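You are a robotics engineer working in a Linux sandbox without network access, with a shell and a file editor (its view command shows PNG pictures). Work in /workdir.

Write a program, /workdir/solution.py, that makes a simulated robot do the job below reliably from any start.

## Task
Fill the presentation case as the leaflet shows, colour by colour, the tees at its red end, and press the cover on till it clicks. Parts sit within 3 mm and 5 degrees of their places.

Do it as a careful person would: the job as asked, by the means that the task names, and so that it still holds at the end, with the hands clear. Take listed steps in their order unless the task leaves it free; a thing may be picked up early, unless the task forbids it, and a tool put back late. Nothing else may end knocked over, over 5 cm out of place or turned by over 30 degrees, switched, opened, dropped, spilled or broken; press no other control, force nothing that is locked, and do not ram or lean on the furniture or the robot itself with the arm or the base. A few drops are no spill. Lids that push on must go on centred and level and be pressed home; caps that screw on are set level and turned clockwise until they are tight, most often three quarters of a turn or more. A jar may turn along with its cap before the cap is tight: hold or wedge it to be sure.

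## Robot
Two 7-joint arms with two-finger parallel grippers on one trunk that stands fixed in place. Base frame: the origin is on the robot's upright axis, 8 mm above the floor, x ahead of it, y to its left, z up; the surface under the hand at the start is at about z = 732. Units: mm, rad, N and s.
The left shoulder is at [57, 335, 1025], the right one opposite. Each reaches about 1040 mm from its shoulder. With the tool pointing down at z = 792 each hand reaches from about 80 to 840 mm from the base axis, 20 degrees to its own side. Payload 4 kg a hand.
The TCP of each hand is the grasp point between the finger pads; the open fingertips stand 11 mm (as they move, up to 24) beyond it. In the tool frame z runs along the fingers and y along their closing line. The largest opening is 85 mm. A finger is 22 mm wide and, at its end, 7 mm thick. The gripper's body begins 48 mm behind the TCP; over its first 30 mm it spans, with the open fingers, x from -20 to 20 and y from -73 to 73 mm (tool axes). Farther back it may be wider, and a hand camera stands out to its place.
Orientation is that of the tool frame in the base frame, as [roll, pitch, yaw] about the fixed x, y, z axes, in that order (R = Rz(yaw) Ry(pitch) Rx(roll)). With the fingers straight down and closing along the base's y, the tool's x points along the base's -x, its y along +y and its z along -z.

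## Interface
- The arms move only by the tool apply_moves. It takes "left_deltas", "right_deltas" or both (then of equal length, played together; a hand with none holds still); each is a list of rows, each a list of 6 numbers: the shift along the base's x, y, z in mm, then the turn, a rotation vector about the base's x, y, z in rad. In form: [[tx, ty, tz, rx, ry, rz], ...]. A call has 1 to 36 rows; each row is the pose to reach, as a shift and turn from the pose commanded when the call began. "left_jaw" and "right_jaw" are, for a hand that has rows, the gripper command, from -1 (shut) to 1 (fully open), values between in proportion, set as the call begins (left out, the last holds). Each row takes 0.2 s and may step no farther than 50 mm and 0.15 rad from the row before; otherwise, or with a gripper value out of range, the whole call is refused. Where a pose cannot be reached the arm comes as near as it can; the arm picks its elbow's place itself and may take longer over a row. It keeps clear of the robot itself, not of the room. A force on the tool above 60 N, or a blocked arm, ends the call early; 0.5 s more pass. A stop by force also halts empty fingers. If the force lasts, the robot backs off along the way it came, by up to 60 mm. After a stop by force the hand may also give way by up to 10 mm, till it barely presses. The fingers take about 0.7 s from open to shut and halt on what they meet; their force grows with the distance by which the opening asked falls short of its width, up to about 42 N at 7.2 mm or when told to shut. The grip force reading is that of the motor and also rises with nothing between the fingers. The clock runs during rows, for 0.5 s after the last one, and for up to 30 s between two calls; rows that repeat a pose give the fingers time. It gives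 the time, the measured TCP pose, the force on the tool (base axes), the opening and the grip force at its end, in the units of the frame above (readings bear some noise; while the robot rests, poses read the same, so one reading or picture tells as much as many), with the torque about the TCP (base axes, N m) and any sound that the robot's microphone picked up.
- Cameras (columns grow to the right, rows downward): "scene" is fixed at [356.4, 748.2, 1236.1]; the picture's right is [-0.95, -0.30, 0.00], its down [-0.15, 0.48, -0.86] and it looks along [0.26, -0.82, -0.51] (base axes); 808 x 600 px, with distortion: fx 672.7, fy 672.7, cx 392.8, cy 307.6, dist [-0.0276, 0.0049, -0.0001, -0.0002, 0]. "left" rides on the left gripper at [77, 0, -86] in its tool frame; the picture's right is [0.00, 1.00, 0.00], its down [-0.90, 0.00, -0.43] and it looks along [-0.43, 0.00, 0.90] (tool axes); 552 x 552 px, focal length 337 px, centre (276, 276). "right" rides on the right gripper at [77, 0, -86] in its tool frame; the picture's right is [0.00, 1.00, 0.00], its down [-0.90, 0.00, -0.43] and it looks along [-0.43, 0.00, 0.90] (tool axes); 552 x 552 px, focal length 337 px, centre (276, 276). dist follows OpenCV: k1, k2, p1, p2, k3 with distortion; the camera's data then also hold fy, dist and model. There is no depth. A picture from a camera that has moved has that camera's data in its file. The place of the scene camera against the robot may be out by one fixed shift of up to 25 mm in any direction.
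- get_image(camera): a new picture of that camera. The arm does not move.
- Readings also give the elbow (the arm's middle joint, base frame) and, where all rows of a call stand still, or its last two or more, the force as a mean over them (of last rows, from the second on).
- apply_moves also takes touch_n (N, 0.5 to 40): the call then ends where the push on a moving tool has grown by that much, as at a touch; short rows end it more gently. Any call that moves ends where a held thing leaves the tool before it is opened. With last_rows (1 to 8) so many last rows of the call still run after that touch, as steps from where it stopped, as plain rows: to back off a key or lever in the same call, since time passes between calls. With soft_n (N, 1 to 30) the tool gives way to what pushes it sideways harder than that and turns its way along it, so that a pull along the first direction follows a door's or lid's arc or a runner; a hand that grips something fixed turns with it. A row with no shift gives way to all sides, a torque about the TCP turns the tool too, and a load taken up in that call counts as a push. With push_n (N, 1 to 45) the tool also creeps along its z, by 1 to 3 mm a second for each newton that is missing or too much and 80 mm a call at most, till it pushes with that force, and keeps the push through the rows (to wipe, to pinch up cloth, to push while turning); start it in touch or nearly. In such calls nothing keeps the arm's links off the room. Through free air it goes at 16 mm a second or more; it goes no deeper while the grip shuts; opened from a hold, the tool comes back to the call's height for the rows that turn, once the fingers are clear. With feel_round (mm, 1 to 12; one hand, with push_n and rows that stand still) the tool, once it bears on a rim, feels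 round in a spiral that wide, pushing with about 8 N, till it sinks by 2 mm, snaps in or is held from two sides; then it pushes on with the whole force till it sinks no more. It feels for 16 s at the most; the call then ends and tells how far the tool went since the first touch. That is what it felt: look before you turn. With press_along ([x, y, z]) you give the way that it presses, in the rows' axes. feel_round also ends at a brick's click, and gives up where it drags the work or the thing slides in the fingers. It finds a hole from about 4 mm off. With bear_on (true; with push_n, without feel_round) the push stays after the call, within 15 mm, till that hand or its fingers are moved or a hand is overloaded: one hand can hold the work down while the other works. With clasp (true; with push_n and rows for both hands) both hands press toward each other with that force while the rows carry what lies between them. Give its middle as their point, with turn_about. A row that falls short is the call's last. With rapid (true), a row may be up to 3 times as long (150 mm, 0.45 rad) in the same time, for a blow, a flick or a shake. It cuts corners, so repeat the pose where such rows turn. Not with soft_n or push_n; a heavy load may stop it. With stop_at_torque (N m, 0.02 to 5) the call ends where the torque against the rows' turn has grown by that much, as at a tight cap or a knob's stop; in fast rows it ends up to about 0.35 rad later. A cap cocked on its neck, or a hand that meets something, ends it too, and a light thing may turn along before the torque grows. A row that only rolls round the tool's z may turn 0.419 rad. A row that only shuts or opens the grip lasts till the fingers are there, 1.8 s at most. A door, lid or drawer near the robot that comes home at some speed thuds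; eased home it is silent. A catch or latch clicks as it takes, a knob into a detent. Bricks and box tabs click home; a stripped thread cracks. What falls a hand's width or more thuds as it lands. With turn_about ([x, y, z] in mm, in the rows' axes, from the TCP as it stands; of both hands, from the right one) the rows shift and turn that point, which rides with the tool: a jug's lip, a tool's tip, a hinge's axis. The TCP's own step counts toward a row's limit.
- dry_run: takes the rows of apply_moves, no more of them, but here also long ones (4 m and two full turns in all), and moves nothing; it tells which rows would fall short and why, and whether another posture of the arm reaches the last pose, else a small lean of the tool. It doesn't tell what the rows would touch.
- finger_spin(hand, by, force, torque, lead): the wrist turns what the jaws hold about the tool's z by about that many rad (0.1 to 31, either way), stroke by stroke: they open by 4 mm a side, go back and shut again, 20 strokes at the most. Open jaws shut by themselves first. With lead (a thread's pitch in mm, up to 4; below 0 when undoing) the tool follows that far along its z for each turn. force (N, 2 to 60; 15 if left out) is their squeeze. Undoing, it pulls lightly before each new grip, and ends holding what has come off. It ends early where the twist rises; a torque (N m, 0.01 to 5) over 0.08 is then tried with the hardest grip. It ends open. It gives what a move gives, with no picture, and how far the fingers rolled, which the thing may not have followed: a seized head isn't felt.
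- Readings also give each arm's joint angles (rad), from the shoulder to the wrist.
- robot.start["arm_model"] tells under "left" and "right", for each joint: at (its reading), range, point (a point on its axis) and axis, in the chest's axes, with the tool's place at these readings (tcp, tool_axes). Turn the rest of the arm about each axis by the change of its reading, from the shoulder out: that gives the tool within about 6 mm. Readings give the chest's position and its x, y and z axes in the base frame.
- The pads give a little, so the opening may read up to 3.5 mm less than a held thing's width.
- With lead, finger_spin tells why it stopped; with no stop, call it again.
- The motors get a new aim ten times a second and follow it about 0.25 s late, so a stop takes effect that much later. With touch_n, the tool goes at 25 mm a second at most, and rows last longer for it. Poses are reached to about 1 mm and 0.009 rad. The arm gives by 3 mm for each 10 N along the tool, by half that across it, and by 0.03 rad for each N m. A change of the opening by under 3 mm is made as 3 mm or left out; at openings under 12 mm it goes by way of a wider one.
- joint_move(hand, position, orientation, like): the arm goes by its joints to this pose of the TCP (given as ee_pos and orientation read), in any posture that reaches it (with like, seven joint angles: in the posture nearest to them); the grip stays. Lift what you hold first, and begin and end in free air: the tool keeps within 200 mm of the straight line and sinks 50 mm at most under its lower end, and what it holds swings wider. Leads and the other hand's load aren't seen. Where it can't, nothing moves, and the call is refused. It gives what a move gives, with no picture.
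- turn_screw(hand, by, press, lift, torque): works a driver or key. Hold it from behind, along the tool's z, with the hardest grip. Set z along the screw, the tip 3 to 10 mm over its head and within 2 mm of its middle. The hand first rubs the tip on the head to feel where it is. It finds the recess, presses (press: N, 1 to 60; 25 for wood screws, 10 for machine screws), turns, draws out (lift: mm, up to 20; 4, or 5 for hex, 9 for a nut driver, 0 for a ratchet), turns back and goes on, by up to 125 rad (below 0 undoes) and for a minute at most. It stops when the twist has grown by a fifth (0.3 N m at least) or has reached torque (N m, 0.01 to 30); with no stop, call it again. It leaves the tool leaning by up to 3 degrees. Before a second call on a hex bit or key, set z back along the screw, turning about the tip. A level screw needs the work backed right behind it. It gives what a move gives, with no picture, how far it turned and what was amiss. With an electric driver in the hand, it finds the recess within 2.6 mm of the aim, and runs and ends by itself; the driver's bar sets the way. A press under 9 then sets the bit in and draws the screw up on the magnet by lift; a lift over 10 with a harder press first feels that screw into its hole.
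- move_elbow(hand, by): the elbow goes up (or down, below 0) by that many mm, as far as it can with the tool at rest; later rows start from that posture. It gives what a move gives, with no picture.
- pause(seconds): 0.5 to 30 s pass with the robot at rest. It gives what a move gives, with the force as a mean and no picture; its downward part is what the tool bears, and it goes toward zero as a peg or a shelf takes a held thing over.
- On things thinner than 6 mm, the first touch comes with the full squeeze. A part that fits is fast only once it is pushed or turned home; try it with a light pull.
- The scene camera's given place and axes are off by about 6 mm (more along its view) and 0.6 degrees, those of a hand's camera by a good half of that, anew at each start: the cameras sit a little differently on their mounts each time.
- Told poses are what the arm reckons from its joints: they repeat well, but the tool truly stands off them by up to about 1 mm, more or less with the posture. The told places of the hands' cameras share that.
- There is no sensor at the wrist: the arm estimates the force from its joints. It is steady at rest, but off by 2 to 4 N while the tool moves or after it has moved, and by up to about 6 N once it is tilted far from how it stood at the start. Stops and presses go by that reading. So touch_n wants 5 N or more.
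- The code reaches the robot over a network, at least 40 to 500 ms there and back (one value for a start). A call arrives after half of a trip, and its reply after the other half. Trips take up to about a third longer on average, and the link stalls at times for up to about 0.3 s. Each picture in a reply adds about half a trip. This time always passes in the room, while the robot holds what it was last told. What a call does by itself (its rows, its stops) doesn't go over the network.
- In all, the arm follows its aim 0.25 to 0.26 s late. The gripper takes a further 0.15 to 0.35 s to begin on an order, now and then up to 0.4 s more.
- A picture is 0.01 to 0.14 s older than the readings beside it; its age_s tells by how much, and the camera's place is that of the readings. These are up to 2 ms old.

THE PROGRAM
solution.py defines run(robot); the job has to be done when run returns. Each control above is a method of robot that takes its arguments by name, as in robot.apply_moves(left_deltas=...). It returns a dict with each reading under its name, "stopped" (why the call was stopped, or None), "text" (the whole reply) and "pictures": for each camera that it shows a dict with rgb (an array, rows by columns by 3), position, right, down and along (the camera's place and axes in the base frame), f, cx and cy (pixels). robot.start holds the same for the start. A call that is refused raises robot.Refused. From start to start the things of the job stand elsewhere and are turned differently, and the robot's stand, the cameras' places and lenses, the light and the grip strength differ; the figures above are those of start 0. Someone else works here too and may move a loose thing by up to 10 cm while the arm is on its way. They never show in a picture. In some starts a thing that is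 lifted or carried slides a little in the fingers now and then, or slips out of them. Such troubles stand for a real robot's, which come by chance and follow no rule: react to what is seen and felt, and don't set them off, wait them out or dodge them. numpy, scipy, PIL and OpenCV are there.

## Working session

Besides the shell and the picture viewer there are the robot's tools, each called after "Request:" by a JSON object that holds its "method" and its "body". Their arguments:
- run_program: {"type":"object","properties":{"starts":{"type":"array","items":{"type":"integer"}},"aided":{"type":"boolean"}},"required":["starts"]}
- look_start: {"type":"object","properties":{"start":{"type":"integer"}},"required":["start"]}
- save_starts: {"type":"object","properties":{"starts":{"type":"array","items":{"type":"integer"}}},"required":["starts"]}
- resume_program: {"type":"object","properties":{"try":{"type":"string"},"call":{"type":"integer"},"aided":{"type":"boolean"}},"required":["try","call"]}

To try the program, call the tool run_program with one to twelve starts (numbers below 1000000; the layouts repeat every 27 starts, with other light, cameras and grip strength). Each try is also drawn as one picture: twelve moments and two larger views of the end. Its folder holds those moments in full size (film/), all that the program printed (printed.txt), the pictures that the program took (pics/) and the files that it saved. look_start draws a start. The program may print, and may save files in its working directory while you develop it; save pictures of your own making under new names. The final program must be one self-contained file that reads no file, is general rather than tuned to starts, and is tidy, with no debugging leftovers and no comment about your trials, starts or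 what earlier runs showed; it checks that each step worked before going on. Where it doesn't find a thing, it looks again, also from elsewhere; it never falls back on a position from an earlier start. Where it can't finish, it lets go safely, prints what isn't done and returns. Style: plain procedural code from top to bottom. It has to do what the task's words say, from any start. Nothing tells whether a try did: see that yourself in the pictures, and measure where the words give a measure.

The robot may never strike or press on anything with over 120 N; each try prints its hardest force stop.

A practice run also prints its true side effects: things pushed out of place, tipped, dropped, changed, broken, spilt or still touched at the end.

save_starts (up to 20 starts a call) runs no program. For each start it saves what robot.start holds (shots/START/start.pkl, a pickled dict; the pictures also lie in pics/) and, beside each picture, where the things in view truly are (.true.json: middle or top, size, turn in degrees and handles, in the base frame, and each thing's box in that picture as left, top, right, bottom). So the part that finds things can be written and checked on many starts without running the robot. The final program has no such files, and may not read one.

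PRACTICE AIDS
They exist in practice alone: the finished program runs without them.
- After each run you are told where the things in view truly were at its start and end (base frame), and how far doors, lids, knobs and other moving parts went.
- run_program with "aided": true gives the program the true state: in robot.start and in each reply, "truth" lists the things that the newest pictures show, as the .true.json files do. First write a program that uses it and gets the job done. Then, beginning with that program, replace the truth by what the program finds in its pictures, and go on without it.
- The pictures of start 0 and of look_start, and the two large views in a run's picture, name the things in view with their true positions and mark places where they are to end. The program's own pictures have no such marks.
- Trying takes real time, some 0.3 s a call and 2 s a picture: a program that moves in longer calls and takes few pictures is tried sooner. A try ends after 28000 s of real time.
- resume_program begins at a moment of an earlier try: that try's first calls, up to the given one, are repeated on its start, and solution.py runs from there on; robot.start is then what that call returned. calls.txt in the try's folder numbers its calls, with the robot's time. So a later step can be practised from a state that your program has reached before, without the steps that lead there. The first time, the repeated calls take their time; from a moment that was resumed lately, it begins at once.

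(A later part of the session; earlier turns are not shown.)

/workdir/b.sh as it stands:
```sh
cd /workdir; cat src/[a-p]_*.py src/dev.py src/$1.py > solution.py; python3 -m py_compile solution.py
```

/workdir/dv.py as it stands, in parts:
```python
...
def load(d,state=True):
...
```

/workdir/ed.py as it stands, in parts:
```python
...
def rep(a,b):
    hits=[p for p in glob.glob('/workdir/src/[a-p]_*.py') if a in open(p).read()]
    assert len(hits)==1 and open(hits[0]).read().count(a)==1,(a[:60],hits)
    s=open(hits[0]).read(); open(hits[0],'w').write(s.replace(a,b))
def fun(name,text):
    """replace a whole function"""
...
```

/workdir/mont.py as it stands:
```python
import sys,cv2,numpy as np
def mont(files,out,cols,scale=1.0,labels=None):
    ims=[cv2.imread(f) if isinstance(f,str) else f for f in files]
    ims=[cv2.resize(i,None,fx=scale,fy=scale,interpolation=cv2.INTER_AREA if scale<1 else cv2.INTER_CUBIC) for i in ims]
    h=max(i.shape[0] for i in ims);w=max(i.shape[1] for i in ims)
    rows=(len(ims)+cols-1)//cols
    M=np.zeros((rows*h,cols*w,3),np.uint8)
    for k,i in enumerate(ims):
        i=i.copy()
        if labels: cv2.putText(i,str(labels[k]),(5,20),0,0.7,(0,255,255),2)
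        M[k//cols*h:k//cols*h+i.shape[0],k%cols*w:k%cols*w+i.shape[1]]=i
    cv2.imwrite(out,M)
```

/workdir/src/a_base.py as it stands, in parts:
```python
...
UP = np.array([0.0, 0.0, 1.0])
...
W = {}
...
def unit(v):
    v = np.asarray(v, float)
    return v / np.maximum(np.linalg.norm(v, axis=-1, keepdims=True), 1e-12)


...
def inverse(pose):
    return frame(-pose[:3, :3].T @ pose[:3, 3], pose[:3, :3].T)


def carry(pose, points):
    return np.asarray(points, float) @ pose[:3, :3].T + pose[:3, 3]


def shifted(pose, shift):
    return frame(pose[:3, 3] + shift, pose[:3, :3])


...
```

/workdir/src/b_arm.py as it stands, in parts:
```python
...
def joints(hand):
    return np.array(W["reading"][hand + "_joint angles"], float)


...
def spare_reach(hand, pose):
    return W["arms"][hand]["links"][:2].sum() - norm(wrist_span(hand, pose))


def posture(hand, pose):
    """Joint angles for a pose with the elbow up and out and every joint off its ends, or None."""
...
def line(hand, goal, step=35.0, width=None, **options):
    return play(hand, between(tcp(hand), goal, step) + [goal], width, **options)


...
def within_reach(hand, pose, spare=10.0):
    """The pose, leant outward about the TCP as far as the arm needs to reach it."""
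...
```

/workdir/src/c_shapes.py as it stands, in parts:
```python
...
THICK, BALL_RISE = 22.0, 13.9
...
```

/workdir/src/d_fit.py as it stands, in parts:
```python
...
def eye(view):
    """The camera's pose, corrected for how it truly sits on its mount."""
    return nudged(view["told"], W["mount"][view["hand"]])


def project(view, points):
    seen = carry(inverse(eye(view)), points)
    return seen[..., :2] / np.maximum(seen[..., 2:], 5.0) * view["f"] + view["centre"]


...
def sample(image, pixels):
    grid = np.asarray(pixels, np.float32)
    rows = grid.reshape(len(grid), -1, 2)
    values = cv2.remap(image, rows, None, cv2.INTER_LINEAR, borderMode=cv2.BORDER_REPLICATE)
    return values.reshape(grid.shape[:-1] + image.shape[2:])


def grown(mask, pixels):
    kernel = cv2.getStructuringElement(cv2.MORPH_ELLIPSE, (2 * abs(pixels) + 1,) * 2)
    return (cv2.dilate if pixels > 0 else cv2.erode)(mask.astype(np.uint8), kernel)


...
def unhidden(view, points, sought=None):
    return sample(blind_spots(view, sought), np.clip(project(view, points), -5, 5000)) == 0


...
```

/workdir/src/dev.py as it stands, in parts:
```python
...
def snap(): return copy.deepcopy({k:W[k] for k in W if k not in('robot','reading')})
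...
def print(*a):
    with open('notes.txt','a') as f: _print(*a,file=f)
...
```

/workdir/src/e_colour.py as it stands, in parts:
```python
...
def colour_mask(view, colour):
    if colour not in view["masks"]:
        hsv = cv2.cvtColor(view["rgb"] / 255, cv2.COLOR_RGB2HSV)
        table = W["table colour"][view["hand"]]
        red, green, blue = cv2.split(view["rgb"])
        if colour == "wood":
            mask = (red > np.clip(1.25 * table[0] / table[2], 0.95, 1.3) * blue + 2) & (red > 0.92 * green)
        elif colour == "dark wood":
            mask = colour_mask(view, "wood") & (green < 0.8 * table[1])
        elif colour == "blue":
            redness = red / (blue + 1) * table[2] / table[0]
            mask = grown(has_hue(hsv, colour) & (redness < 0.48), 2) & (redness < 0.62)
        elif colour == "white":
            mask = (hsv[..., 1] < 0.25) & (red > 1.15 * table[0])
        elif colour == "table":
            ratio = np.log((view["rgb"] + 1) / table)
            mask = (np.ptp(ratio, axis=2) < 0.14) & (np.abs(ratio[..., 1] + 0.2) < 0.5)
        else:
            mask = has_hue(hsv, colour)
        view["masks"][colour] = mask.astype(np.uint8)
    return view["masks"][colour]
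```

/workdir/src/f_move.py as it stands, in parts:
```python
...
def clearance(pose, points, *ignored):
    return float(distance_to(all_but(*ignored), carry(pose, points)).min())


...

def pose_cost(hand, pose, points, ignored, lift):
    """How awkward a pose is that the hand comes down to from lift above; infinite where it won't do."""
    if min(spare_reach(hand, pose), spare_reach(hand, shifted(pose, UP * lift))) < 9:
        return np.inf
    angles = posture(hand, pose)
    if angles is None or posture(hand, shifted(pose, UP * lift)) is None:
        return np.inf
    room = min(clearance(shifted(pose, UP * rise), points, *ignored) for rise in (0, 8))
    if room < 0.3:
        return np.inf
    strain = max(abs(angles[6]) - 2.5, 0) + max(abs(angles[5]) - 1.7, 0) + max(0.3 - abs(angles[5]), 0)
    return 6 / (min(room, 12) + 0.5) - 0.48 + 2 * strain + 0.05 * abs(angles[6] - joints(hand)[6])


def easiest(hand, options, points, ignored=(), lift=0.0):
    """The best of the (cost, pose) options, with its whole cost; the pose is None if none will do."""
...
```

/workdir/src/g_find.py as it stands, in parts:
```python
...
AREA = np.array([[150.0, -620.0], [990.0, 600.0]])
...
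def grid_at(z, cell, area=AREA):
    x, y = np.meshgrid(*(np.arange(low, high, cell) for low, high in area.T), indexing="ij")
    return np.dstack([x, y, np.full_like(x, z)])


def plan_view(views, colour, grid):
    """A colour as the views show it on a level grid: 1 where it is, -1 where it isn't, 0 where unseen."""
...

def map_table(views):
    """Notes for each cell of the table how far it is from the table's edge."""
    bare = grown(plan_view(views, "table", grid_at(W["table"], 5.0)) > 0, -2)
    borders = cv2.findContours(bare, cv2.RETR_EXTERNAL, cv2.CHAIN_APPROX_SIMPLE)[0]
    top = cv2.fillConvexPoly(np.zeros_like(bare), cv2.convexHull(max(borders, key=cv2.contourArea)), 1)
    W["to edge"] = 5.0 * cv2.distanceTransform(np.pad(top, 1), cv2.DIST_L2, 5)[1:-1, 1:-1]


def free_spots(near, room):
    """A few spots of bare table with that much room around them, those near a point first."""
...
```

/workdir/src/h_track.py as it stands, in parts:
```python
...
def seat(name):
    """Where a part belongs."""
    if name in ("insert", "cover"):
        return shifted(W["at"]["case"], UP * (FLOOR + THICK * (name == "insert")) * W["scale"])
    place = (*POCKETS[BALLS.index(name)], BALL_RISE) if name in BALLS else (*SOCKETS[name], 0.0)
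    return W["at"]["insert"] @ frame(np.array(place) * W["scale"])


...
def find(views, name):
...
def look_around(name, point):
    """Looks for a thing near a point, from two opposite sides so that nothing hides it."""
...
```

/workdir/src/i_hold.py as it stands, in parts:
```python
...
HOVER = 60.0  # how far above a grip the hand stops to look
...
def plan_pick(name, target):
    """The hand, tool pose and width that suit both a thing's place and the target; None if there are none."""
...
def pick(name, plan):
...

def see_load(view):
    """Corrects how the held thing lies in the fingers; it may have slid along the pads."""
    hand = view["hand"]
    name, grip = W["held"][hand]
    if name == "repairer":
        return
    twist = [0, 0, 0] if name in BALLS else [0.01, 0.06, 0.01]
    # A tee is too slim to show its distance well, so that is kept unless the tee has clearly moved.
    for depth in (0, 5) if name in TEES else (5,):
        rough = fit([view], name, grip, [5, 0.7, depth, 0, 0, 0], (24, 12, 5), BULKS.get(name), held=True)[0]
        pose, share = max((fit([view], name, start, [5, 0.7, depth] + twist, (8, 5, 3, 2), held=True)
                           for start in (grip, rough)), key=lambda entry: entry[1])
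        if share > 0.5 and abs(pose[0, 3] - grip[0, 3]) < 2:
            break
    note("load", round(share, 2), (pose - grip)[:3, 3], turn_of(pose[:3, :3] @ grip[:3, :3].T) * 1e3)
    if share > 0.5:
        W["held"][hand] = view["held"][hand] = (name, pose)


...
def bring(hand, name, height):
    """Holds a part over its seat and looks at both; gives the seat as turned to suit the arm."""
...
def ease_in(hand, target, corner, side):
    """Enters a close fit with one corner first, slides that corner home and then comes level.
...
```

```bash
cd /workdir && sed -n 271,600p src/i_hold.py; cat src/j_main.py src/dev.py src/x5.py src/x6.py src/x7.py
```

```text
    def effort(hand, pose):
        if carry(pose, points)[:, 2].min() < W["table"] + 25:
            return np.inf
        return max(pose_cost(hand, pose @ frame(-UP * back), points, (), 0.0) for back in (0, 90))

    best, plan = np.inf, None
    for (rank, place), height, aside, tilt in itertools.product(
            enumerate(free_spots([500, 0], 110)), (75, 105, 140), (0, 0.4, -0.4), (0.785, 0.6, 0.97, 0.45)):
        cost = 0.15 * rank + height / 150 + abs(aside) / 2 + abs(tilt - 0.785)
        offered = level(place + UP * height, SIDE[taker] * np.pi / 2 + aside) @ frame(axes=turn([0, tilt, 0]))
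        if any(cost + extra < best for extra, _, _ in holds):
            cost += effort(giver, tool_for(giver, offered))
        for extra, hold, width in holds:
            total = cost + extra + effort(taker, offered @ hold) if cost + extra < best else np.inf
            if total < best:
                best, plan = total, (offered, hold, width)
    return plan


def hand_over(giver, name):
    """Passes a thing that is held at its pointed end to the other hand, which takes it by the head."""
    taker = OTHER[giver]
    plan = plan_handover(giver, name)
    if plan is None:
        set_down(giver)
        raise RuntimeError("no way to pass the %s to the %s hand" % (name, taker))
    offered, hold, width = plan
    travel(giver, tool_for(giver, offered))
    travel(taker, load_pose(giver) @ hold @ frame(-UP * 90), 45.0, alone=False)
    line(taker, load_pose(giver) @ hold @ frame(-UP * 35), 15)
    check_load()
    seen = load_pose(giver)
    if name in TEES:
        colour, shape = MODELS[name][0]
        pose, share = fit([take_view(taker)], name, seen, [2, 1, 2, 0.01, 0.1, 0], (14, 7, 4, 2), [(colour, shape[2:])])
        note("handover", offered[:3, 3], round(share, 2), (inverse(seen) @ pose)[:3, 3], turn_of((inverse(seen) @ pose)[:3, :3]))
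        seen = pose if share > 0.5 else seen
    line(taker, seen @ hold @ frame(-UP * 20), 6, width + SPARE)
    if lower(taker, seen @ hold, 8.0, 3.0) and close_on(taker, name, width, seen):
        del W["held"][giver]
        jaws(giver, opening(giver) + 17)
        back_off(giver, 90)
        back_off(taker, 50)
    else:
        back_off(taker, 90)
        check_load()
        set_down(giver)
        raise RuntimeError("the %s hand didn't get the %s" % (taker, name))


def fetch(name):
    """Takes one step toward holding a part by its top; gives the hand once it does."""
    hand = holder(name)
    if hand and (name not in HEADS or W["held"][hand][1][2, 2] < -0.7):
        return hand
    if hand:
        hand_over(hand, name)
    elif name not in W["at"]:
        search(name)
    elif is_upright(W["at"][name]):
        pick(name, plan_pick(name, seat(name)))
    else:
        take_lying(name)
    return None


# ------------------------------------------------------------------ putting the parts in

def see_seat(view, name):
    """Updates what a held part is to go into; tells whether the view shows it."""
    if name == "insert":
        # In some grips the insert hides all of the case; then the touch on its rim has to tell.
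        return shown(view, "case", W["at"]["case"]) < 0.1 or spot([view], "case")
    if name != "cover":
        return spot([view], "insert")
    # Through the cover, the balls show best.
    known, W["at"] = W["at"], {}
    pose, share = fit([view], "insert", known["insert"], [3, 3, 0, 0, 0, 0.02], (8, 4, 2), FULL_INSERT)
    W["at"] = known
    note("through cover", round(share, 2), (pose - W["at"]["insert"])[:3, 3])
    if share > 0.65:
        move_to("insert", pose)
    return share > 0.65


def bring(hand, name, height):
    """Holds a part over its seat and looks at both; gives the seat as turned to suit the arm."""
    before = seat(name)
    grip = inverse(W["held"][hand][1])
    if name in BALLS:
        grip = frame(axes=tool_axes(0.0)) @ frame(-W["held"][hand][1][:3, 3])
    tool = best_stance(hand, name, before, grip, opening(hand) + 6)[1]
    if tool is None:
        set_down(hand)
        raise RuntimeError("the %s hand can't get the %s to its place" % (hand, name))
    target = tool @ W["held"][hand][1]
    travel(hand, shifted(tool, UP * height))
    view = take_view(hand)
    see_load(view)
    if not see_seat(view, name):
        if name in LEAST_SHARE:
            set_down(hand)
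        search("case" if name == "insert" else "insert")
        raise RuntimeError("the place for the %s was not seen under the hand" % name)
    note("seat moved", (seat(name) - before)[:3, 3])
    if has_moved(seat(name), before, 12):
        raise RuntimeError("the case is not where it was")
    return seat(name) @ inverse(before) @ target


def ease_in(hand, target, corner, side):
    """Enters a close fit with one corner first, slides that corner home and then comes level.

    corner is given in the part's frame; side is 1 to enter within the case's rim and -1 to go round it.
    """
    outward = np.r_[np.sign(corner[:2]), 0.0]
    rim = W["at"]["case"][2, 3] + RIM * W["scale"] - carry(target, corner)[2]

    def posed(out, height, tilt):
        tipped = turn(np.array([-0.06 * outward[1], 0.035 * outward[0], 0.0]) * tilt)
        return tool_for(hand, target @ frame(corner + outward * side * out + UP * (rim + height), tipped) @ frame(-corner))

    for pose, touch, step in ((posed(-3, 8, 1), 9, 5), (posed(-3, -3.5, 1), 8, 2), (posed(1.6, -3.5, 1), 14, 2),
                              (posed(1.2, -5, 0), 12, 2), (posed(0, -8, 0), 12, 2)):
        if not lower(hand, pose, touch, step):
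            note("ease", force(hand), (tcp(hand) - pose)[:3, 3])
            return False
    return sink(hand, target) < 5


def sink(hand, target):
    """Lowers the held part until it rests; gives how far above the target it then is."""
    lower(hand, shifted(tool_for(hand, target), -UP * 9), 8, 2)
    note("left above", (load_pose(hand) - target)[:3, 3], force(hand))
    return (load_pose(hand) - target)[2, 3]


def place_insert(hand):
    target = bring(hand, "insert", HOVER + 15)
    return ease_in(hand, target, np.array([107, -55, -THICK]) * W["scale"], 1)


def place_ball(hand, name):
    target = bring(hand, name, HOVER)
    tool = shifted(tcp(hand), (target - load_pose(hand))[:3, 3])
    line(hand, shifted(tool, UP * 32), 12)
    check_load()
    lower(hand, shifted(tool, UP * 0.7))
    return is_at(hand, tool, 6.0)


def place_pin(hand, name):
    """Sets a tee or the repairer in its holes; if it stands on the insert instead, tries a little along the pads."""
    target = bring(hand, name, HOVER - 10)
    along = unit(np.cross(tcp(hand)[:3, 1], UP))
    for offset in (0, 0, 2.5, -2.5, 5, -5):
        aim = shifted(target, along * offset)
        line(hand, shifted(tool_for(hand, aim), UP * (SPIKE + 9)), 10)
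        check_load()
        if sink(hand, aim) < 8:
            return True
        rise(hand, 8, 4)
        see_load(take_view(hand))
    return False


def place_cover(hand):
    """Sets the cover over the rim and presses till it clicks, harder if the first press isn't enough."""
    target = bring(hand, "cover", HOVER + 15)
    if ease_in(hand, target, np.array([116, 64, 0]) * W["scale"], -1):
        lower(hand, shifted(tcp(hand), -UP * 20), 38, 1.2)
        if not is_seated("cover"):
            deepest = shifted(tcp(hand), -UP * 16)
            play(hand, between(tcp(hand), deepest, 1.5) + [deepest] * 3 + between(deepest, tcp(hand), 4))
        note("pressed", (load_pose(hand) - target)[:3, 3], W["heard"])
    return is_seated("cover")


def place(hand, name):
    """Puts the held part in its seat, lets go and looks at how it sits."""
    if name in ("insert", "cover"):
        home = place_insert(hand) if name == "insert" else place_cover(hand)
    else:
        home = place_ball(hand, name) if name in BALLS else place_pin(hand, name)
    if not home:
        rise(hand, 40, 5)
        if name == "insert":
            set_down(hand)
            inspect("case", 190)
        raise RuntimeError("the %s didn't go home" % name)
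    let_go(hand, 10.0 if name in LEAST_SHARE else 6.0)
    W["at"][name] = seat(name)
    if name != "cover":
        jaws(hand, 85.0)
        check_seated(take_view(hand), [name])


def check_seated(view, names):
    """Forgets the pose of each part that the view doesn't show in its seat, so that it is looked for afresh."""
    spot([view], "case" if "insert" in names else "insert")
    for name in names:
        pose = refit(view, name, seat(name))
        note("seated", name, None if pose is None else (inverse(seat(name)) @ pose)[:3, 3])
        W["at"][name] = pose
        if pose is None or not is_seated(name):
            W["lost"][name] = seat(name)[:3, 3]
            del W["at"][name]


def put_in(name):
    note("=====", name, W["reading"]["t"])
    troubles = 0
    for _ in range(30):
        if is_seated(name) or troubles > 7:
            break
        try:
            hand = fetch(name)
            if hand:
                place(hand, name)
        except RuntimeError as trouble:
            print("Trying again:", trouble)
            troubles += 1
    if not is_seated(name):
        raise RuntimeError("the %s could not be put in its place" % name)


def calibrate_with_retries(hand):
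    for _ in range(4):
        try:
            if not is_calibrated(hand):
                calibrate(hand)
            return
        except RuntimeError as trouble:
            print("Trying again:", trouble)
            search("insert")
    raise RuntimeError("the %s camera could not be calibrated" % hand)


def get_bearings():
    """Surveys the table, calibrates one camera on the insert and notes where everything is."""
    views = []
    for hand in HANDS[::-1]:
        views += survey(hand)
        learn_table_colour(views[-2:])
    if not spot(views, "insert"):
        search("insert")
    spot(views, "cover")
    calibrate_with_retries(nearest_hand(W["at"]["insert"][:3, 3] + [0, 100, 0]))
    map_table(views)
    for name in THINGS[1:]:
        if not spot(views, name):
            note("not seen", name)
    inspect("case", 190)


def fill_case():
    get_bearings()
    put_in("insert")
    for hand in HANDS:
        calibrate_with_retries(hand)
    for _ in range(3):
        for name in ORDER[1:-1]:
            put_in(name)
        check_seated(inspect("insert", 130), ORDER[1:-1])
        for name in ORDER[1:-1]:
            if name not in W["at"]:
                search(name)
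        if all(map(is_seated, ORDER[1:-1])):
            W["heard"].clear()
            return put_in("cover")
    raise RuntimeError("the parts don't stay in their places")


def clear_hands():
    """Puts down whatever is still held and takes both hands away from the work."""
    for hand in sorted(HANDS, key=lambda hand: hand in W["parked"]):
        for step in (set_down, park):
            try:
                if step is park or hand in W["held"]:
                    step(hand)
            except (RuntimeError, W["robot"].Refused) as trouble:
                print("Could not clear the %s hand: %s" % (hand, trouble))


def run(robot):
    W.update({"robot": robot, "reading": robot.start, "arms": {}, "mount": {hand: np.zeros(6) for hand in HANDS},
              "scale": 0.96, "table": 740.0, "table colour": {}, "at": {}, "held": {}, "lost": {},
              "missed": set(), "parked": set(), "heard": set()})
    for hand in HANDS:
        learn_arm(hand)
    try:
        fill_case()
        print("The case is filled and its cover has clicked home.")
    except (RuntimeError, robot.Refused) as trouble:
        print("Giving up:", trouble)
        print("Not in place:", ", ".join(name for name in ORDER if not is_seated(name)))
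    clear_hands()

# ---- development only
import pickle
LOG=[]
_command=command
import copy,os,sys
SNAP={}
def snap(): return copy.deepcopy({k:W[k] for k in W if k not in('robot','reading')})
def restore(robot,d,n):
    init(robot); W.update(pickle.load(open('/workdir/runs/%s/snap.pkl'%d,'rb'))[n])
def command(name,**a):
    SNAP[W.get('ncall',0)]=snap()
    r=_command(name,**a)
    W['ncall']=W.get('ncall',0)+1
    LOG.append((W['ncall'],name,a,{k:v for k,v in r.items() if k!='pictures'}))
    if name!='get_image':
        extra=[l for l in r['text'].split('\n') if not l.startswith(('stops so far','left_','right_','chest','t:','left joints','right joints'))]
        extra=[l.split('; the commanded')[0].replace('the force on the tool changed by as much as was asked','TOUCH') for l in extra]
        if extra: print('  [%d]'%W['ncall'],extra)
    return r
def dump(name,x): pickle.dump(x,open(name+'.pkl','wb'))
np.set_printoptions(precision=2,suppress=True,linewidth=200)
VIEWS=[]
_make_view=make_view
def make_view(hand,picture,width,tool):
    v=_make_view(hand,picture,width,tool)
    VIEWS.append(dict(hand=hand,picture=picture,width=width,tool=tool,held=dict(W['held']),call=W.get('ncall'),at={k:p.copy() for k,p in W['at'].items()},truth=LOG[-1][3].get('truth') if LOG else None)); v['n']=len(VIEWS)-1
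    return v
def dump_all():
    dump('snap',SNAP);dump('views',VIEWS);dump('log',LOG);dump('state',{k:W[k] for k in W if k not in('robot','views')})
def init(robot):
    W.update(robot=robot,reading=robot.start,arms={},mount={h:np.zeros(6) for h in HANDS},scale=0.96,table=740.,at={},held={},parked=set()); W['table colour']={};W['lost']={};W['heard']=set();W['missed']=set(); [learn_arm(h) for h in HANDS]

_print=print
def print(*a):
    with open('notes.txt','a') as f: _print(*a,file=f)
if not os.getcwd().startswith('/workdir/runs'): print=_print

def note(*a): print('  %d'%W.get('ncall',0),*a)
_run=run
def run(robot):
    try: _run(robot)
    except Exception:
        import traceback; print(traceback.format_exc()); raise
    finally: note('END',W['reading']['t']); dump_all()
def run(robot):
    d,c,upto=open('/workdir/resume.txt').read().strip().split(',')
    restore(robot,d,int(c))
    try:
        for h in HANDS:
            try: check_load()
            except RuntimeError as e: print(e)
        for n in ORDER[:ORDER.index(upto)+1]:
            put_in(n)
            if n=='insert' and upto!='insert': [calibrate_with_retries(h) for h in HANDS]
        print('DONE')
    except Exception:
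        import traceback; print(traceback.format_exc())
    finally: note('END',W['reading']['t']); dump_all()
_run=run
_travel=travel
_put_in=put_in
CFG=eval(open('/workdir/drop.txt').read())
def travel(hand,goal,width=None,alone=True):
    if hand in W['held'] and W['held'][hand][0] in CFG['drop']:
        u=CFG['drop'].pop(W['held'][hand][0]); park(OTHER[hand]); W['parked'].discard(hand)
        rows=paced(safe_route(hand,goal,0.0),26); u=u if u is not None else (W['reading']['t']*7.13)%1
        play(hand,rows[:max(1,int(len(rows)*u))]); note('DROP',u,tcp(hand)[:3,3]); jaws(hand,opening(hand)+10); jaws(hand,0.0); check_load()
    return _travel(hand,goal,width,alone)
def put_in(name):
    _put_in(name)
    if name==CFG['last']: raise RuntimeError('TEST OVER')
def run(robot):
    try: _run(robot)
    except Exception:
        import traceback; print(traceback.format_exc()); raise
    finally: note('END',W['reading']['t']); dump_all()
```

```bash
cd /workdir && cat dv.py ed.py brief.py sv.py; cat t18.py; ls runs | tail -30
```

```text
from solution import *
from mont import mont
import types,glob,json,time
def load(d,state=True):
    s=int(d.split('start')[1]); 
    st=pickle.load(open(f'shots/0/start.pkl','rb')); init(types.SimpleNamespace(start=st))
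    V=pickle.load(open(d+'/views.pkl','rb')); S=pickle.load(open(d+'/state.pkl','rb'))
    if state: W.update(S)
    vs=[]
    for r in V:
        v=_make_view0(r['hand'],r['picture'],r['width'],r['tool']); v['held']=r['held']; v['rec']=r; vs.append(v)
    return vs
import solution; _make_view0=solution._make_view
def truths(vs):
    T={}
    for v in vs:
        t=v['rec']['truth'] or []
        if isinstance(t,dict): t=t.get('things',[])
        for x in t:
            k=x['name']
            if 'ball' in k and 'rest' not in k:
                for j in range(3):
                    if k+str(j) not in T or norm(np.array(T[k+str(j)]['centre'])-x['centre'])<20: k=k+str(j);break
            T[k]=x
    return T
def img(v): return np.ascontiguousarray(np.asarray(v['rec']['picture']['rgb'])[...,::-1].astype(np.uint8))
def draw(v,items,size=480,pad=15):
    """items: (name,pose) or (shape,pose)"""
    items=[(s,P) for n,P in items for s in ([m[1] for m in MODELS[n]] if isinstance(n,str) else [n])]
    px=np.concatenate([project(v,carry(sized(P),p)) for s,P in items for p in s]); lo=np.maximum(px.min(0)-pad,0); hi=np.minimum(px.max(0)+pad,552); k=size/max((hi-lo).max(),10)
    im=cv2.warpAffine(img(v),np.array([[k,0,-lo[0]*k],[0,k,-lo[1]*k]]),(size,size),flags=cv2.INTER_CUBIC)
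    for s,P in items:
        p,n=outline(v,s,sized(P),blind_spots(v,'cover') if not v['held'] else blind_spots(v,v['held'].get(v['hand'],[None])[0]))
        if len(p):
          for q in (project(v,carry(sized(P),p))-lo)*k: cv2.circle(im,(int(round(q[0])),int(round(q[1]))),1,(0,255,0),-1)
    return im

_c={}
def at_call(d,c,after=0):
    if d not in _c: _c[d]=(load('runs/'+d),pickle.load(open('runs/'+d+'/snap.pkl','rb')))
    vs,SN=_c[d]; v=min(vs,key=lambda v:abs(v['rec']['call']-c)); W.update(copy.deepcopy(SN.get(v['rec']['call'] if not after else after,{}))); v['masks']={}; return v

def sd(v,shape,P,e):
    o=[]
    for p in shape:
        px=project(v,carry(P,p)); h=px[cv2.convexHull(px.astype(np.float32),returnPoints=False)[:,0]]
        n=unit((np.roll(h,-1,0)-h)[:,::-1]*[1,-1]); o.append((e@n.T-np.sum(n*h,1)).max(1))
    return np.min(o,0)
def frozen(v):
    v=dict(v); v['told']=eye(v); v['st']=dict(scale=W['scale'],at=dict(W['at'])); v['st']['table colour']=W['table colour']; return v
def shapefit(items,name,f,x0,sig,free,reaches=(6,4,3,2)):
    """items: (frozen view,pose)"""
    W['mount']={h:np.full(6,1e-9) for h in HANDS}; n=len(x0); x0=np.r_[x0,np.zeros(6*len(items))]; sig=np.r_[sig,np.tile(free,len(items))]; y=np.zeros(len(x0))
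    for r in reaches:
        M=[]; x=x0+y*sig
        for i,(v,P) in enumerate(items):
            W.update(v['st'])
            for k,mod in enumerate(f(x[:n])):
                M+=[(i,k,m) for m in match_outlines([v],name,[mod],lambda _:sized(nudged(P,x[n+6*i:])),r)[0] if len(m[1])]
        def res(y):
            x=x0+y*sig; F=f(x[:n])
            return np.r_[softened(np.concatenate([sd(m[0],F[k][1],sized(nudged(items[i][1],x[n+6*i:]),m[0]['st']['scale']),m[3]) for i,k,m in M]),r/4),y]
        s=least_squares(res,y,max_nfev=10); y=s.x
    x=x0+y*sig; print('rms',np.std(s.fun)); return x[:n],x[n:].reshape(-1,6)*[1,1,1,1e3,1e3,1e3]
import glob
def rep(a,b):
    hits=[p for p in glob.glob('/workdir/src/[a-p]_*.py') if a in open(p).read()]
    assert len(hits)==1 and open(hits[0]).read().count(a)==1,(a[:60],hits)
    s=open(hits[0]).read(); open(hits[0],'w').write(s.replace(a,b))
def fun(name,text):
    """replace a whole function"""
    import re
    for p in glob.glob('/workdir/src/[a-p]_*.py'):
        s=open(p).read(); m=re.search(r'^def %s\(.*?(?=\n\n\n|\n*\Z)'%name,s,re.S|re.M)
        if m:
            t=text.strip('\n'); open(p,'w').write(s[:m.start()]+t+s[m.end()+(0 if t else 3):]); return
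    assert 0,name
# condensed notes: only the unusual
import sys,re,numpy as np
for d in sys.argv[1:]:
    print('##',d); cur='';shown=True
    for l in open(d+'/notes.txt'):
        l=re.sub(r"'stops so far[^']*',? ?",'',l.strip()); v=[np.array(x.split(),float) for x in re.findall(r'\[([-\d. e+]+)\]',l)]
        if '=====' in l: cur=l; shown=False; continue
        if re.match(r"\[\d+\] \['stopped: TOUCH[^']*'\]$",l) or re.match(r"\[\d+\] \['[^']*TOUCH[^']*'\]$",l): continue
        if l.endswith('[]') or re.search(r'handover.* (0\.[89]\d*|1\.0) \[|heard: snap|^The case is f',l): continue
        if 'pressed' in l and 'snap' in l and np.abs(v[0]).max()<2: continue
        if 'at grip' in l and np.abs(v[0]).max()<1.5: continue
        m=re.search(r'(load|through cover) ([\d.]+)',l)
        if m and float(m[2])>0.6 and np.abs(v[0]).max()<2 and (len(v)<2 or np.abs(v[1]).max()<70): continue
        if 'seat moved' in l and np.abs(v[0]).max()<2: continue
        if 'seated' in l and v and np.abs(v[0]).max()<1.3: continue
        if 'left above' in l and np.abs(v[0]).max()<2.5: continue
        if not shown: print(cur.replace('=====','==')); shown=True
        print('  ',re.sub(r'\s+',' ',l)[:130])
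# sv.py run  call[:name,...] ...   overlay of views
from dv import *
import sys
ims=[];lab=[]
for a in sys.argv[1:]:
    if 'start' in a: vs=load('runs/'+a); SN=pickle.load(open('runs/'+a+'/snap.pkl','rb')); print([(v['rec']['call'],v['hand'][0]) for v in vs] if len(sys.argv)==2 else '',end=''); continue
    c,*ns=a.split(':'); c=int(c); v=min(vs,key=lambda v:abs(v['rec']['call']-c)); c=v['rec']['call']; W.update(SN.get(c,{}))
    it=[]
    for n in (ns[0].split(',') if ns else []):
        n=n.replace('_',' '); h=holder(n)
        if h: it.append((kind(n),(v['tool'] if h==v['hand'] else None)@W['held'][h][1]))
        elif n in W['at']: it.append((kind(n),W['at'][n]))
    ims.append(draw(v,it,552,int(ns[1]) if len(ns)>1 else 600) if it else img(v)); lab.append(c)
if ims: mont(ims,'tmp/a.png',min(4,len(ims)),0.72 if len(ims)>3 else 1,lab)
import pickle,numpy as np
np.set_printoptions(precision=2,suppress=True,linewidth=200)
R=pickle.load(open('/workdir/tmp/r1.pkl','rb'))+pickle.load(open('/workdir/tmp/r2.pkl','rb'))
A={k:np.array([r[k] for r in R]) for k in R[0]}; globals().update(A)
if __name__=='__main__':
  for u in (False,True):
    T=true&(up==u)&(vis>0.85)&(steep>0.7)&known; F=~true&(up==u)&(dist>25)&(score>0.35)
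    print('up',u,T.sum(),F.sum())
    for k in 'share iou ain aout min_ mout either both c25 c60 vis pen hue sat'.split(): print('  ',k,np.percentile(A[k][T],[0,2,10,50,90,98,100]),np.percentile(A[k][F],[0,10,50,90,100]))
015_start0
016_start0
016_start4
016_start7
016_start9
017_start4
018_start1
018_start13
018_start16
018_start17
018_start2
018_start22
018_start3
018_start4
019_start10
019_start11
019_start12
019_start14
019_start15
019_start18
019_start19
019_start20
019_start21
019_start5
019_start6
019_start8
020_start23
020_start24
020_start25
020_start26
```

```bash
cd /workdir && cat > tmp/e1.py <<'EOF'
from ed import *
fun('pose_cost','''
def pose_cost(hand, pose, points, ignored, lift):
    """How awkward a pose is that the hand comes down to from lift above; infinite where it won't do."""
    spare = np.array([spare_reach(hand, shifted(pose, UP * rise)) for rise in (0, lift / 2, lift)])
    if np.any(spare < [9, 5, -2]):
        return np.inf
    angles = posture(hand, pose)
    if angles is None or posture(hand, within_reach(hand, shifted(pose, UP * lift))) is None:
        return np.inf
    room = min(clearance(shifted(pose, UP * rise), points, *ignored) for rise in (0, 8))
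    if room < 0.3:
        return np.inf
    strain = np.maximum([abs(angles[6]) - 2.5, abs(angles[5]) - 1.7, 0.3 - abs(angles[5]), (9 - spare[2]) / 10], 0).sum()
    return 6 / (min(room, 12) + 0.5) - 0.48 + 2 * strain + 0.05 * abs(angles[6] - joints(hand)[6])
''')
rep('''    if plan is None:
        look_around(name, W["at"][name][:3, 3])
''','''    if plan is None:
        W["missed"].add(name)
        look_around(name, W["at"][name][:3, 3])
''')
rep('''        pick(name, plan_pick(name, seat(name)))
''','''        take_standing(name)
''')
rep('''def see_load(view):''','''def take_standing(name):
    """Takes a thing in a grip that suits its seat; where there is none, in any grip, to put it down elsewhere."""
    plan = plan_pick(name, seat(name))
    if plan is None and name in W["missed"]:
        plan = plan_pick(name, W["at"][name])
    pick(name, plan)


def see_load(view):''')
rep('''def place_insert(hand):
    target = bring(hand, "insert", HOVER + 15)
    return ease_in(hand, target, np.array([107, -55, -THICK]) * W["scale"], 1)
''','''def near_side(hand, pose):
    """The signs of x and y of a thing's corner that faces the shoulder; dipping that one takes no extra reach."""
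    return np.sign(carry(inverse(pose), W["arms"][hand]["shoulder"])[:2])


def place_insert(hand):
    target = bring(hand, "insert", HOVER + 15)
    return ease_in(hand, target, np.array([107, 55 * near_side(hand, target)[1], -THICK]) * W["scale"], 1)
''')
rep('np.array([116, 64, 0]) * W["scale"], -1)','np.r_[near_side(hand, target) * [116, 64], 0] * W["scale"], -1)')
EOF
PYTHONPATH=. python3 tmp/e1.py && sh b.sh x5 && cat > tmp/q.py <<'EOF'
from dv import *
ims=[];lab=[]
for d in sorted(glob.glob('runs/020*')+glob.glob('runs/019*')+glob.glob('runs/018*')):
    S=pickle.load(open(d+'/state.pkl','rb')); e=S['to edge']
    im=cv2.cvtColor(np.clip(e*1.0+(e>0)*60,0,255).astype(np.uint8),cv2.COLOR_GRAY2BGR)
    SN=pickle.load(open(d+'/snap.pkl','rb')); at=SN[min(k for k in SN if 'repairer' in SN[k]['at'])]['at']
    for n,P in at.items(): cv2.circle(im,tuple(((P[1::-1,3]-AREA[0,::-1])/5).astype(int)),3,(0,0,255),-1)
    ims.append(np.ascontiguousarray(im[::-1,::-1])); lab.append(d[5:])
mont(ims,'tmp/a.png',6,1,lab)
EOF
PYTHONPATH=. python3 tmp/q.py
```

```text
Traceback (most recent call last):
  File "/workdir/tmp/q.py", line 1, in <module>
    from dv import *
  File "/workdir/dv.py", line 1, in <module>
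    from solution import *
  File "/workdir/solution.py", line 8, in <module>
    import cv2
ModuleNotFoundError: No module named 'cv2'
```

View /workdir/tmp/a.png

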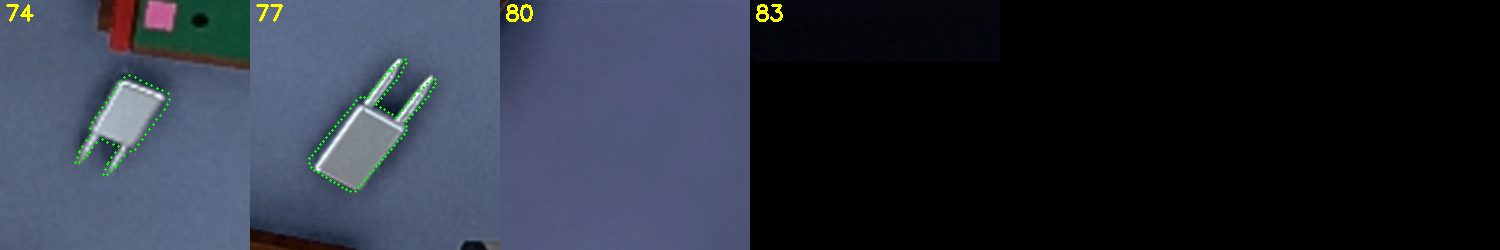

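```bash
cd /workdir && cat > py <<'EOF'
#!/bin/sh
PYTHONPATH=$PYTHONPATH:/workdir exec python3 "$@"
EOF
chmod +x py; ./py tmp/q.py
```

```text
(no output)
```

View /workdir/tmp/a.png

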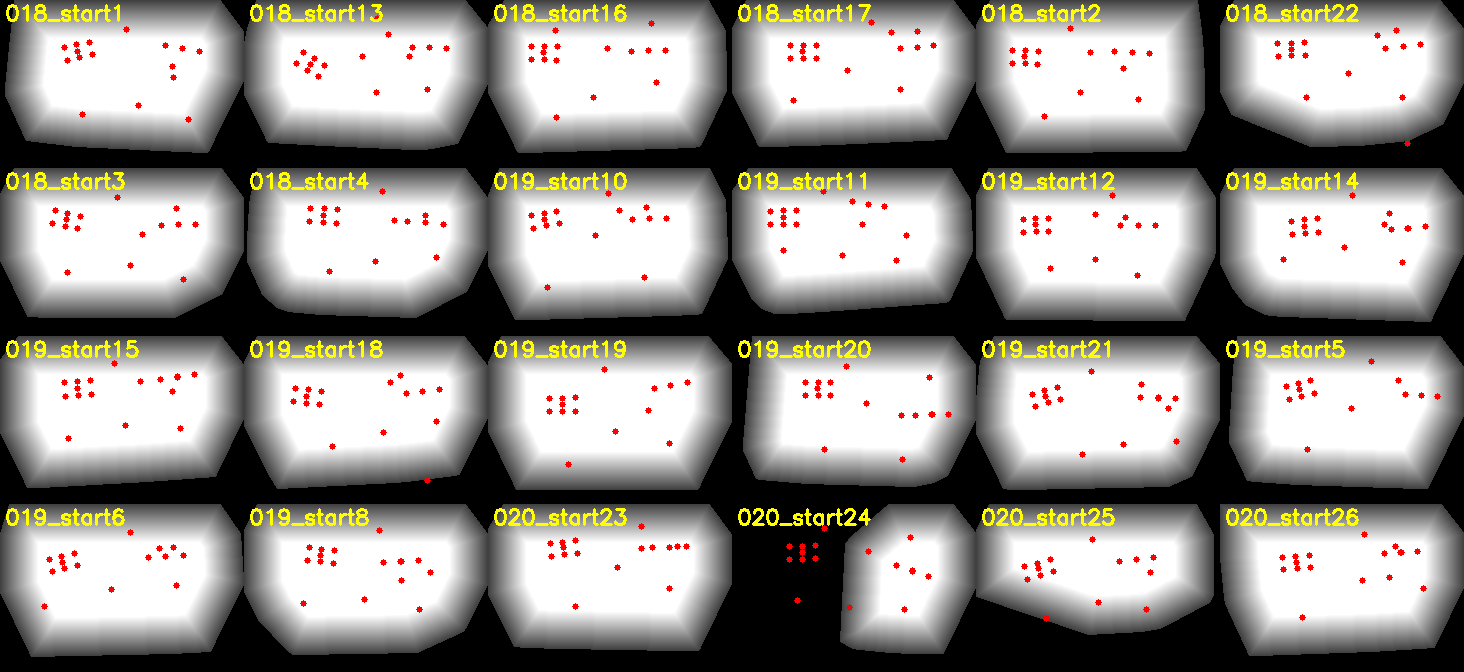

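```bash
cd /workdir && cat > tmp/q.py <<'EOF'
from dv import *
ims=[];lab=[]
for d in ['020_start24','020_start25','018_start22','019_start18']:
    vs=load('runs/'+d); SN=pickle.load(open('runs/'+d+'/snap.pkl','rb')); W.update(SN[min(k for k in SN if 'repairer' in SN[k]['at'])])
    print(d,{k:W['at'][k][:2,3].round() for k in ('insert','case','cover','block','rest','leaflet') if k in W['at']})
    g=grid_at(W['table'],2.5); tot=0;ws=1e-9
    for v in vs[:4]:
        w=(unhidden(v,g)*unit(eye(v)[:3,3]-g)[...,2]**12)[...,None]; tot+=w*sample(v['rgb'],np.clip(project(v,g),-5,5000)); ws+=w
    im=(tot/ws)[...,::-1].astype(np.uint8); m=plan_view(vs[:4],'table',g)>0
    ims+=[np.ascontiguousarray(im[::-1,::-1]),np.ascontiguousarray((im*m[...,None])[::-1,::-1])]; lab+=[d,'']
mont(ims,'tmp/a.png',4,0.8,lab)
EOF
./py tmp/q.py
```

```text
020_start24 {'insert': array([507., 272.]), 'case': array([471.,  12.]), 'cover': array([ 461., -264.]), 'block': array([ 655., -302.]), 'rest': array([745., 245.]), 'leaflet': array([866., 138.])}
020_start25 {'insert': array([420., 246.]), 'case': array([495., -15.]), 'cover': array([ 463., -253.]), 'block': array([ 713., -203.]), 'rest': array([665., 285.]), 'leaflet': array([810.,  15.])}
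018_start22 {'insert': array([503., 168.]), 'case': array([622., -42.]), 'cover': array([ 503., -314.]), 'block': array([ 757., -316.]), 'rest': array([740., 240.]), 'leaflet': array([ 274., -338.])}
019_start18 {'insert': array([439., 159.]), 'case': array([ 510., -100.]), 'cover': array([ 563., -361.]), 'block': array([ 712., -294.]), 'rest': array([685., 285.]), 'leaflet': array([ 266., -318.])}
```

View /workdir/tmp/a.png

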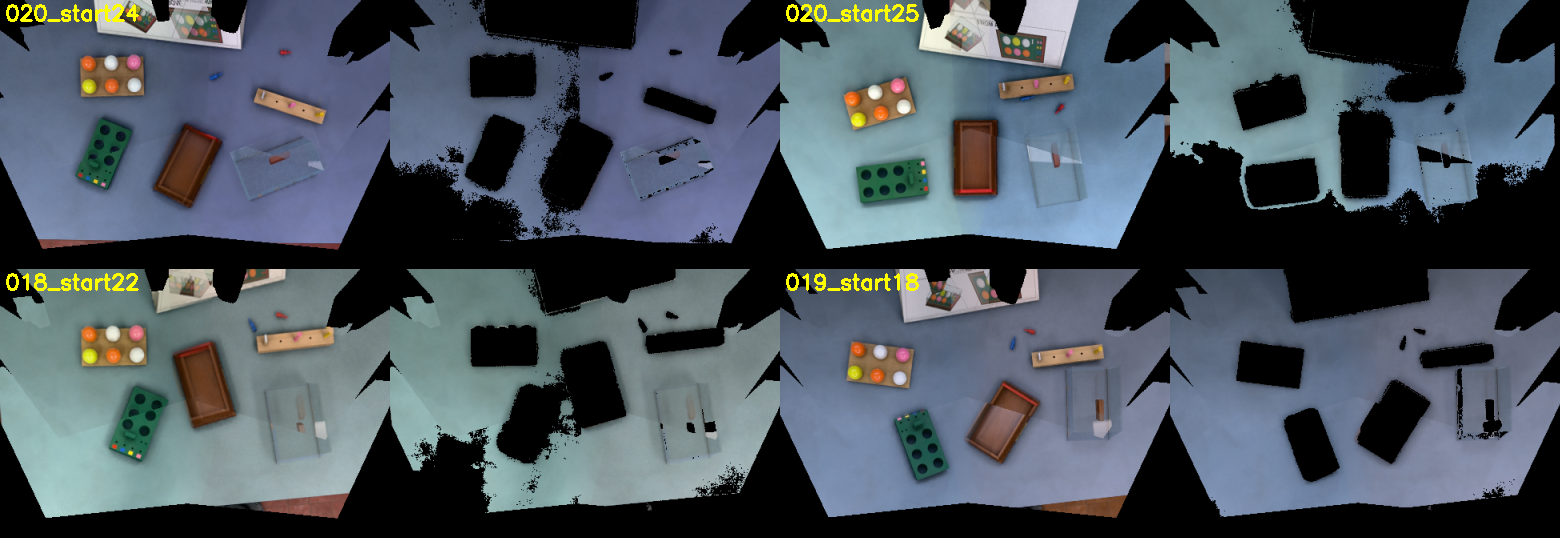

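```bash
cd /workdir && cat both.sh; cat t15.py | head -60; nproc
```

```text
(python3 t16.py $1 runs/018* runs/019_start{5,6} > /tmp/o1 2>&1 &  python3 t16.py $1 runs/019_start{8,1?,2?} > /tmp/o2 2>&1; wait); cat /tmp/o1 /tmp/o2
from dv import *
R=pickle.load(open('tmp/tee.pkl','rb'))
for n in TEES:
  for w in('block','lie','seat'):
    r=[x for x in R if x[2]==n and x[3]==w]
    if not r: continue
    med=np.array([np.median(x[5],0) for x in r]); hsv=cv2.cvtColor(med[None]/255,cv2.COLOR_RGB2HSV)[0]; hsv[:,0]=(hsv[:,0]+100)%360-100
    q=lambda a:np.percentile(a,[0,5,50,95,100]).round(2)
    print(n,w,len(r),'hue',q(hsv[:,0]).round(),'sat',q(hsv[:,1]),'mask',q([x[6][TEES.index(n)] for x in r])[:3],'share',q([x[4] for x in r])[:3], 'other',q([x[6][3-TEES.index(n)] for x in r])[2:])
2
```

```bash
cd /workdir && cat t16.py; cat > tmp/e1.py <<'EOF'
from ed import *
rep('''            mask = (hsv[..., 1] < 0.25) & (red > 1.15 * table[0])''','''            mask = (hsv[..., 1] < 0.25) & (red > 1.15 * table[0]) & (red > 1.15 * table[0] / table[2] * blue)''')
rep('''(np.ptp(ratio, axis=2) < 0.14) & (np.abs(ratio[..., 1] + 0.2) < 0.5)''','''(np.ptp(ratio, axis=2) < 0.22) & (np.abs(ratio[..., 1]) < 0.7)''')
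fun('map_table','''
def map_table(views):
    """Notes for each cell of the table how far it is from the table's edge."""
    bare = grown(plan_view(views, "table", grid_at(W["table"], 5.0)) > 0, -2)
    borders = cv2.findContours(bare, cv2.RETR_EXTERNAL, cv2.CHAIN_APPROX_SIMPLE)[0]
    large = [border for border in borders if cv2.contourArea(border) > 0.1 * max(map(cv2.contourArea, borders))]
    top = cv2.fillConvexPoly(np.zeros_like(bare), cv2.convexHull(np.concatenate(large)), 1)
    W["to edge"] = 5.0 * cv2.distanceTransform(np.pad(top, 1), cv2.DIST_L2, 5)[1:-1, 1:-1]
''')
EOF
./py tmp/e1.py && sh b.sh x5 && cat > tmp/q.py <<'EOF'
from dv import *
ims=[];lab=[]
for d in sorted(glob.glob('runs/020*')+glob.glob('runs/019*')+glob.glob('runs/018*')+glob.glob('runs/016*')):
    vs=load(d); SN=pickle.load(open(d+'/snap.pkl','rb')); W.update(SN[min(k for k in SN if 'repairer' in SN[k]['at'])])
    g=grid_at(W['table'],5); tot=0;ws=1e-9
    for v in vs[:4]:
        w=(unhidden(v,g)*unit(eye(v)[:3,3]-g)[...,2]**12)[...,None]; tot+=w*sample(v['rgb'],np.clip(project(v,g),-5,5000)); ws+=w
    im=(tot/ws)[...,::-1]; map_table(vs[:4]); im=np.ascontiguousarray((im*(0.4+0.6*(W['to edge']>0))[...,None]).astype(np.uint8))
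    P=find(vs[:4],'leaflet')
    if P is not None:
        a,b=[tuple(((p[1::-1]-AREA[0,::-1])/5).astype(int)) for p in carry(P,[[0,-200,0],[0,200,0]])]; cv2.line(im,a,b,(0,0,255),1)
    ims+=[np.ascontiguousarray(im[::-1,::-1])]; lab+=[d.split('start')[1]]
mont(ims,'tmp/a.png',7,0.92,lab)
EOF
./py tmp/q.py
```

```text
# find from scratch in every view: hits, misses, false finds
from dv import *
import sys,collections
C=collections.Counter(); bad=[]; low=[]
names=[n.replace('_',' ') for n in sys.argv[1].split(',')] if sys.argv[1]!='tees' else TEES
for d in sys.argv[2:]:
    vs=load(d); SN=pickle.load(open(d+'/snap.pkl','rb'))
    for v in vs:
        c=v['rec']['call']; W.update(copy.deepcopy(SN[max(c,28)]))
        if holder('cover') or holder('insert') or 'snap' in W['heard'] or c>290 or OTHER[v['hand']] in W['held']: continue
        t=v['rec']['truth'] or []; t=t.get('things',[]) if isinstance(t,dict) else t
        for n in names:
            if holder(n) or not is_calibrated(v['hand']): continue
            tn={'repairer':'pitch mark repairer','cover':'clear cover','block':'tee block'}.get(n) or (n.split()[0]+' lake ball' if 'ball' in n else n.replace(' ',' castle '))
            x=[x for x in t if x['name']==tn]; mid=UP*((HEADS[n]-20)/2 if n in HEADS else {'cover':45.4,'block':12}.get(n,0))
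            old=W['at'].pop(n,None); P=find([v],n)
            if old is not None: W['at'][n]=old
            vis=False
            if old is not None and x and min(norm(carry(sized(old),mid)-y['centre']) for y in x)<8:
                vis=(in_plain_view(v,n,old) if n in HEADS else shown(v,n,old)>(0.6 if 'ball' in n else 0.8)) and unit(eye(v)[:3,3]-old[:3,3])[2]>0.75
            if P is None:
                C[n,'miss']+=int(vis)
                if vis: low.append('%s:%d:%s'%(d[5:].replace('start',''),c,n[:3]))
            elif x and min(norm(carry(sized(P),mid)-y['centre']) for y in x)<6 and (old is None or norm((old-P)[:3,3])>30 or old[:3,2]@P[:3,2]>0.9): C[n,'hit']+=1
            else: C[n,'false']+=1; bad.append((d[5:],c,n,is_upright(P),P[:3,3].round(),bool(vis)))
            if n in ORDER[1:-1] and is_seated('insert') and not is_seated(n) and refit(v,n,seat(n)) is not None: C[n,'empty']+=1; bad.append((d[5:],c,n,'EMPTY SEAT'))
        v['masks']={}
print(sorted(C.items())); print(low[:14])
for b in bad[::max(1,len(bad)//10)]: print(*b)
```

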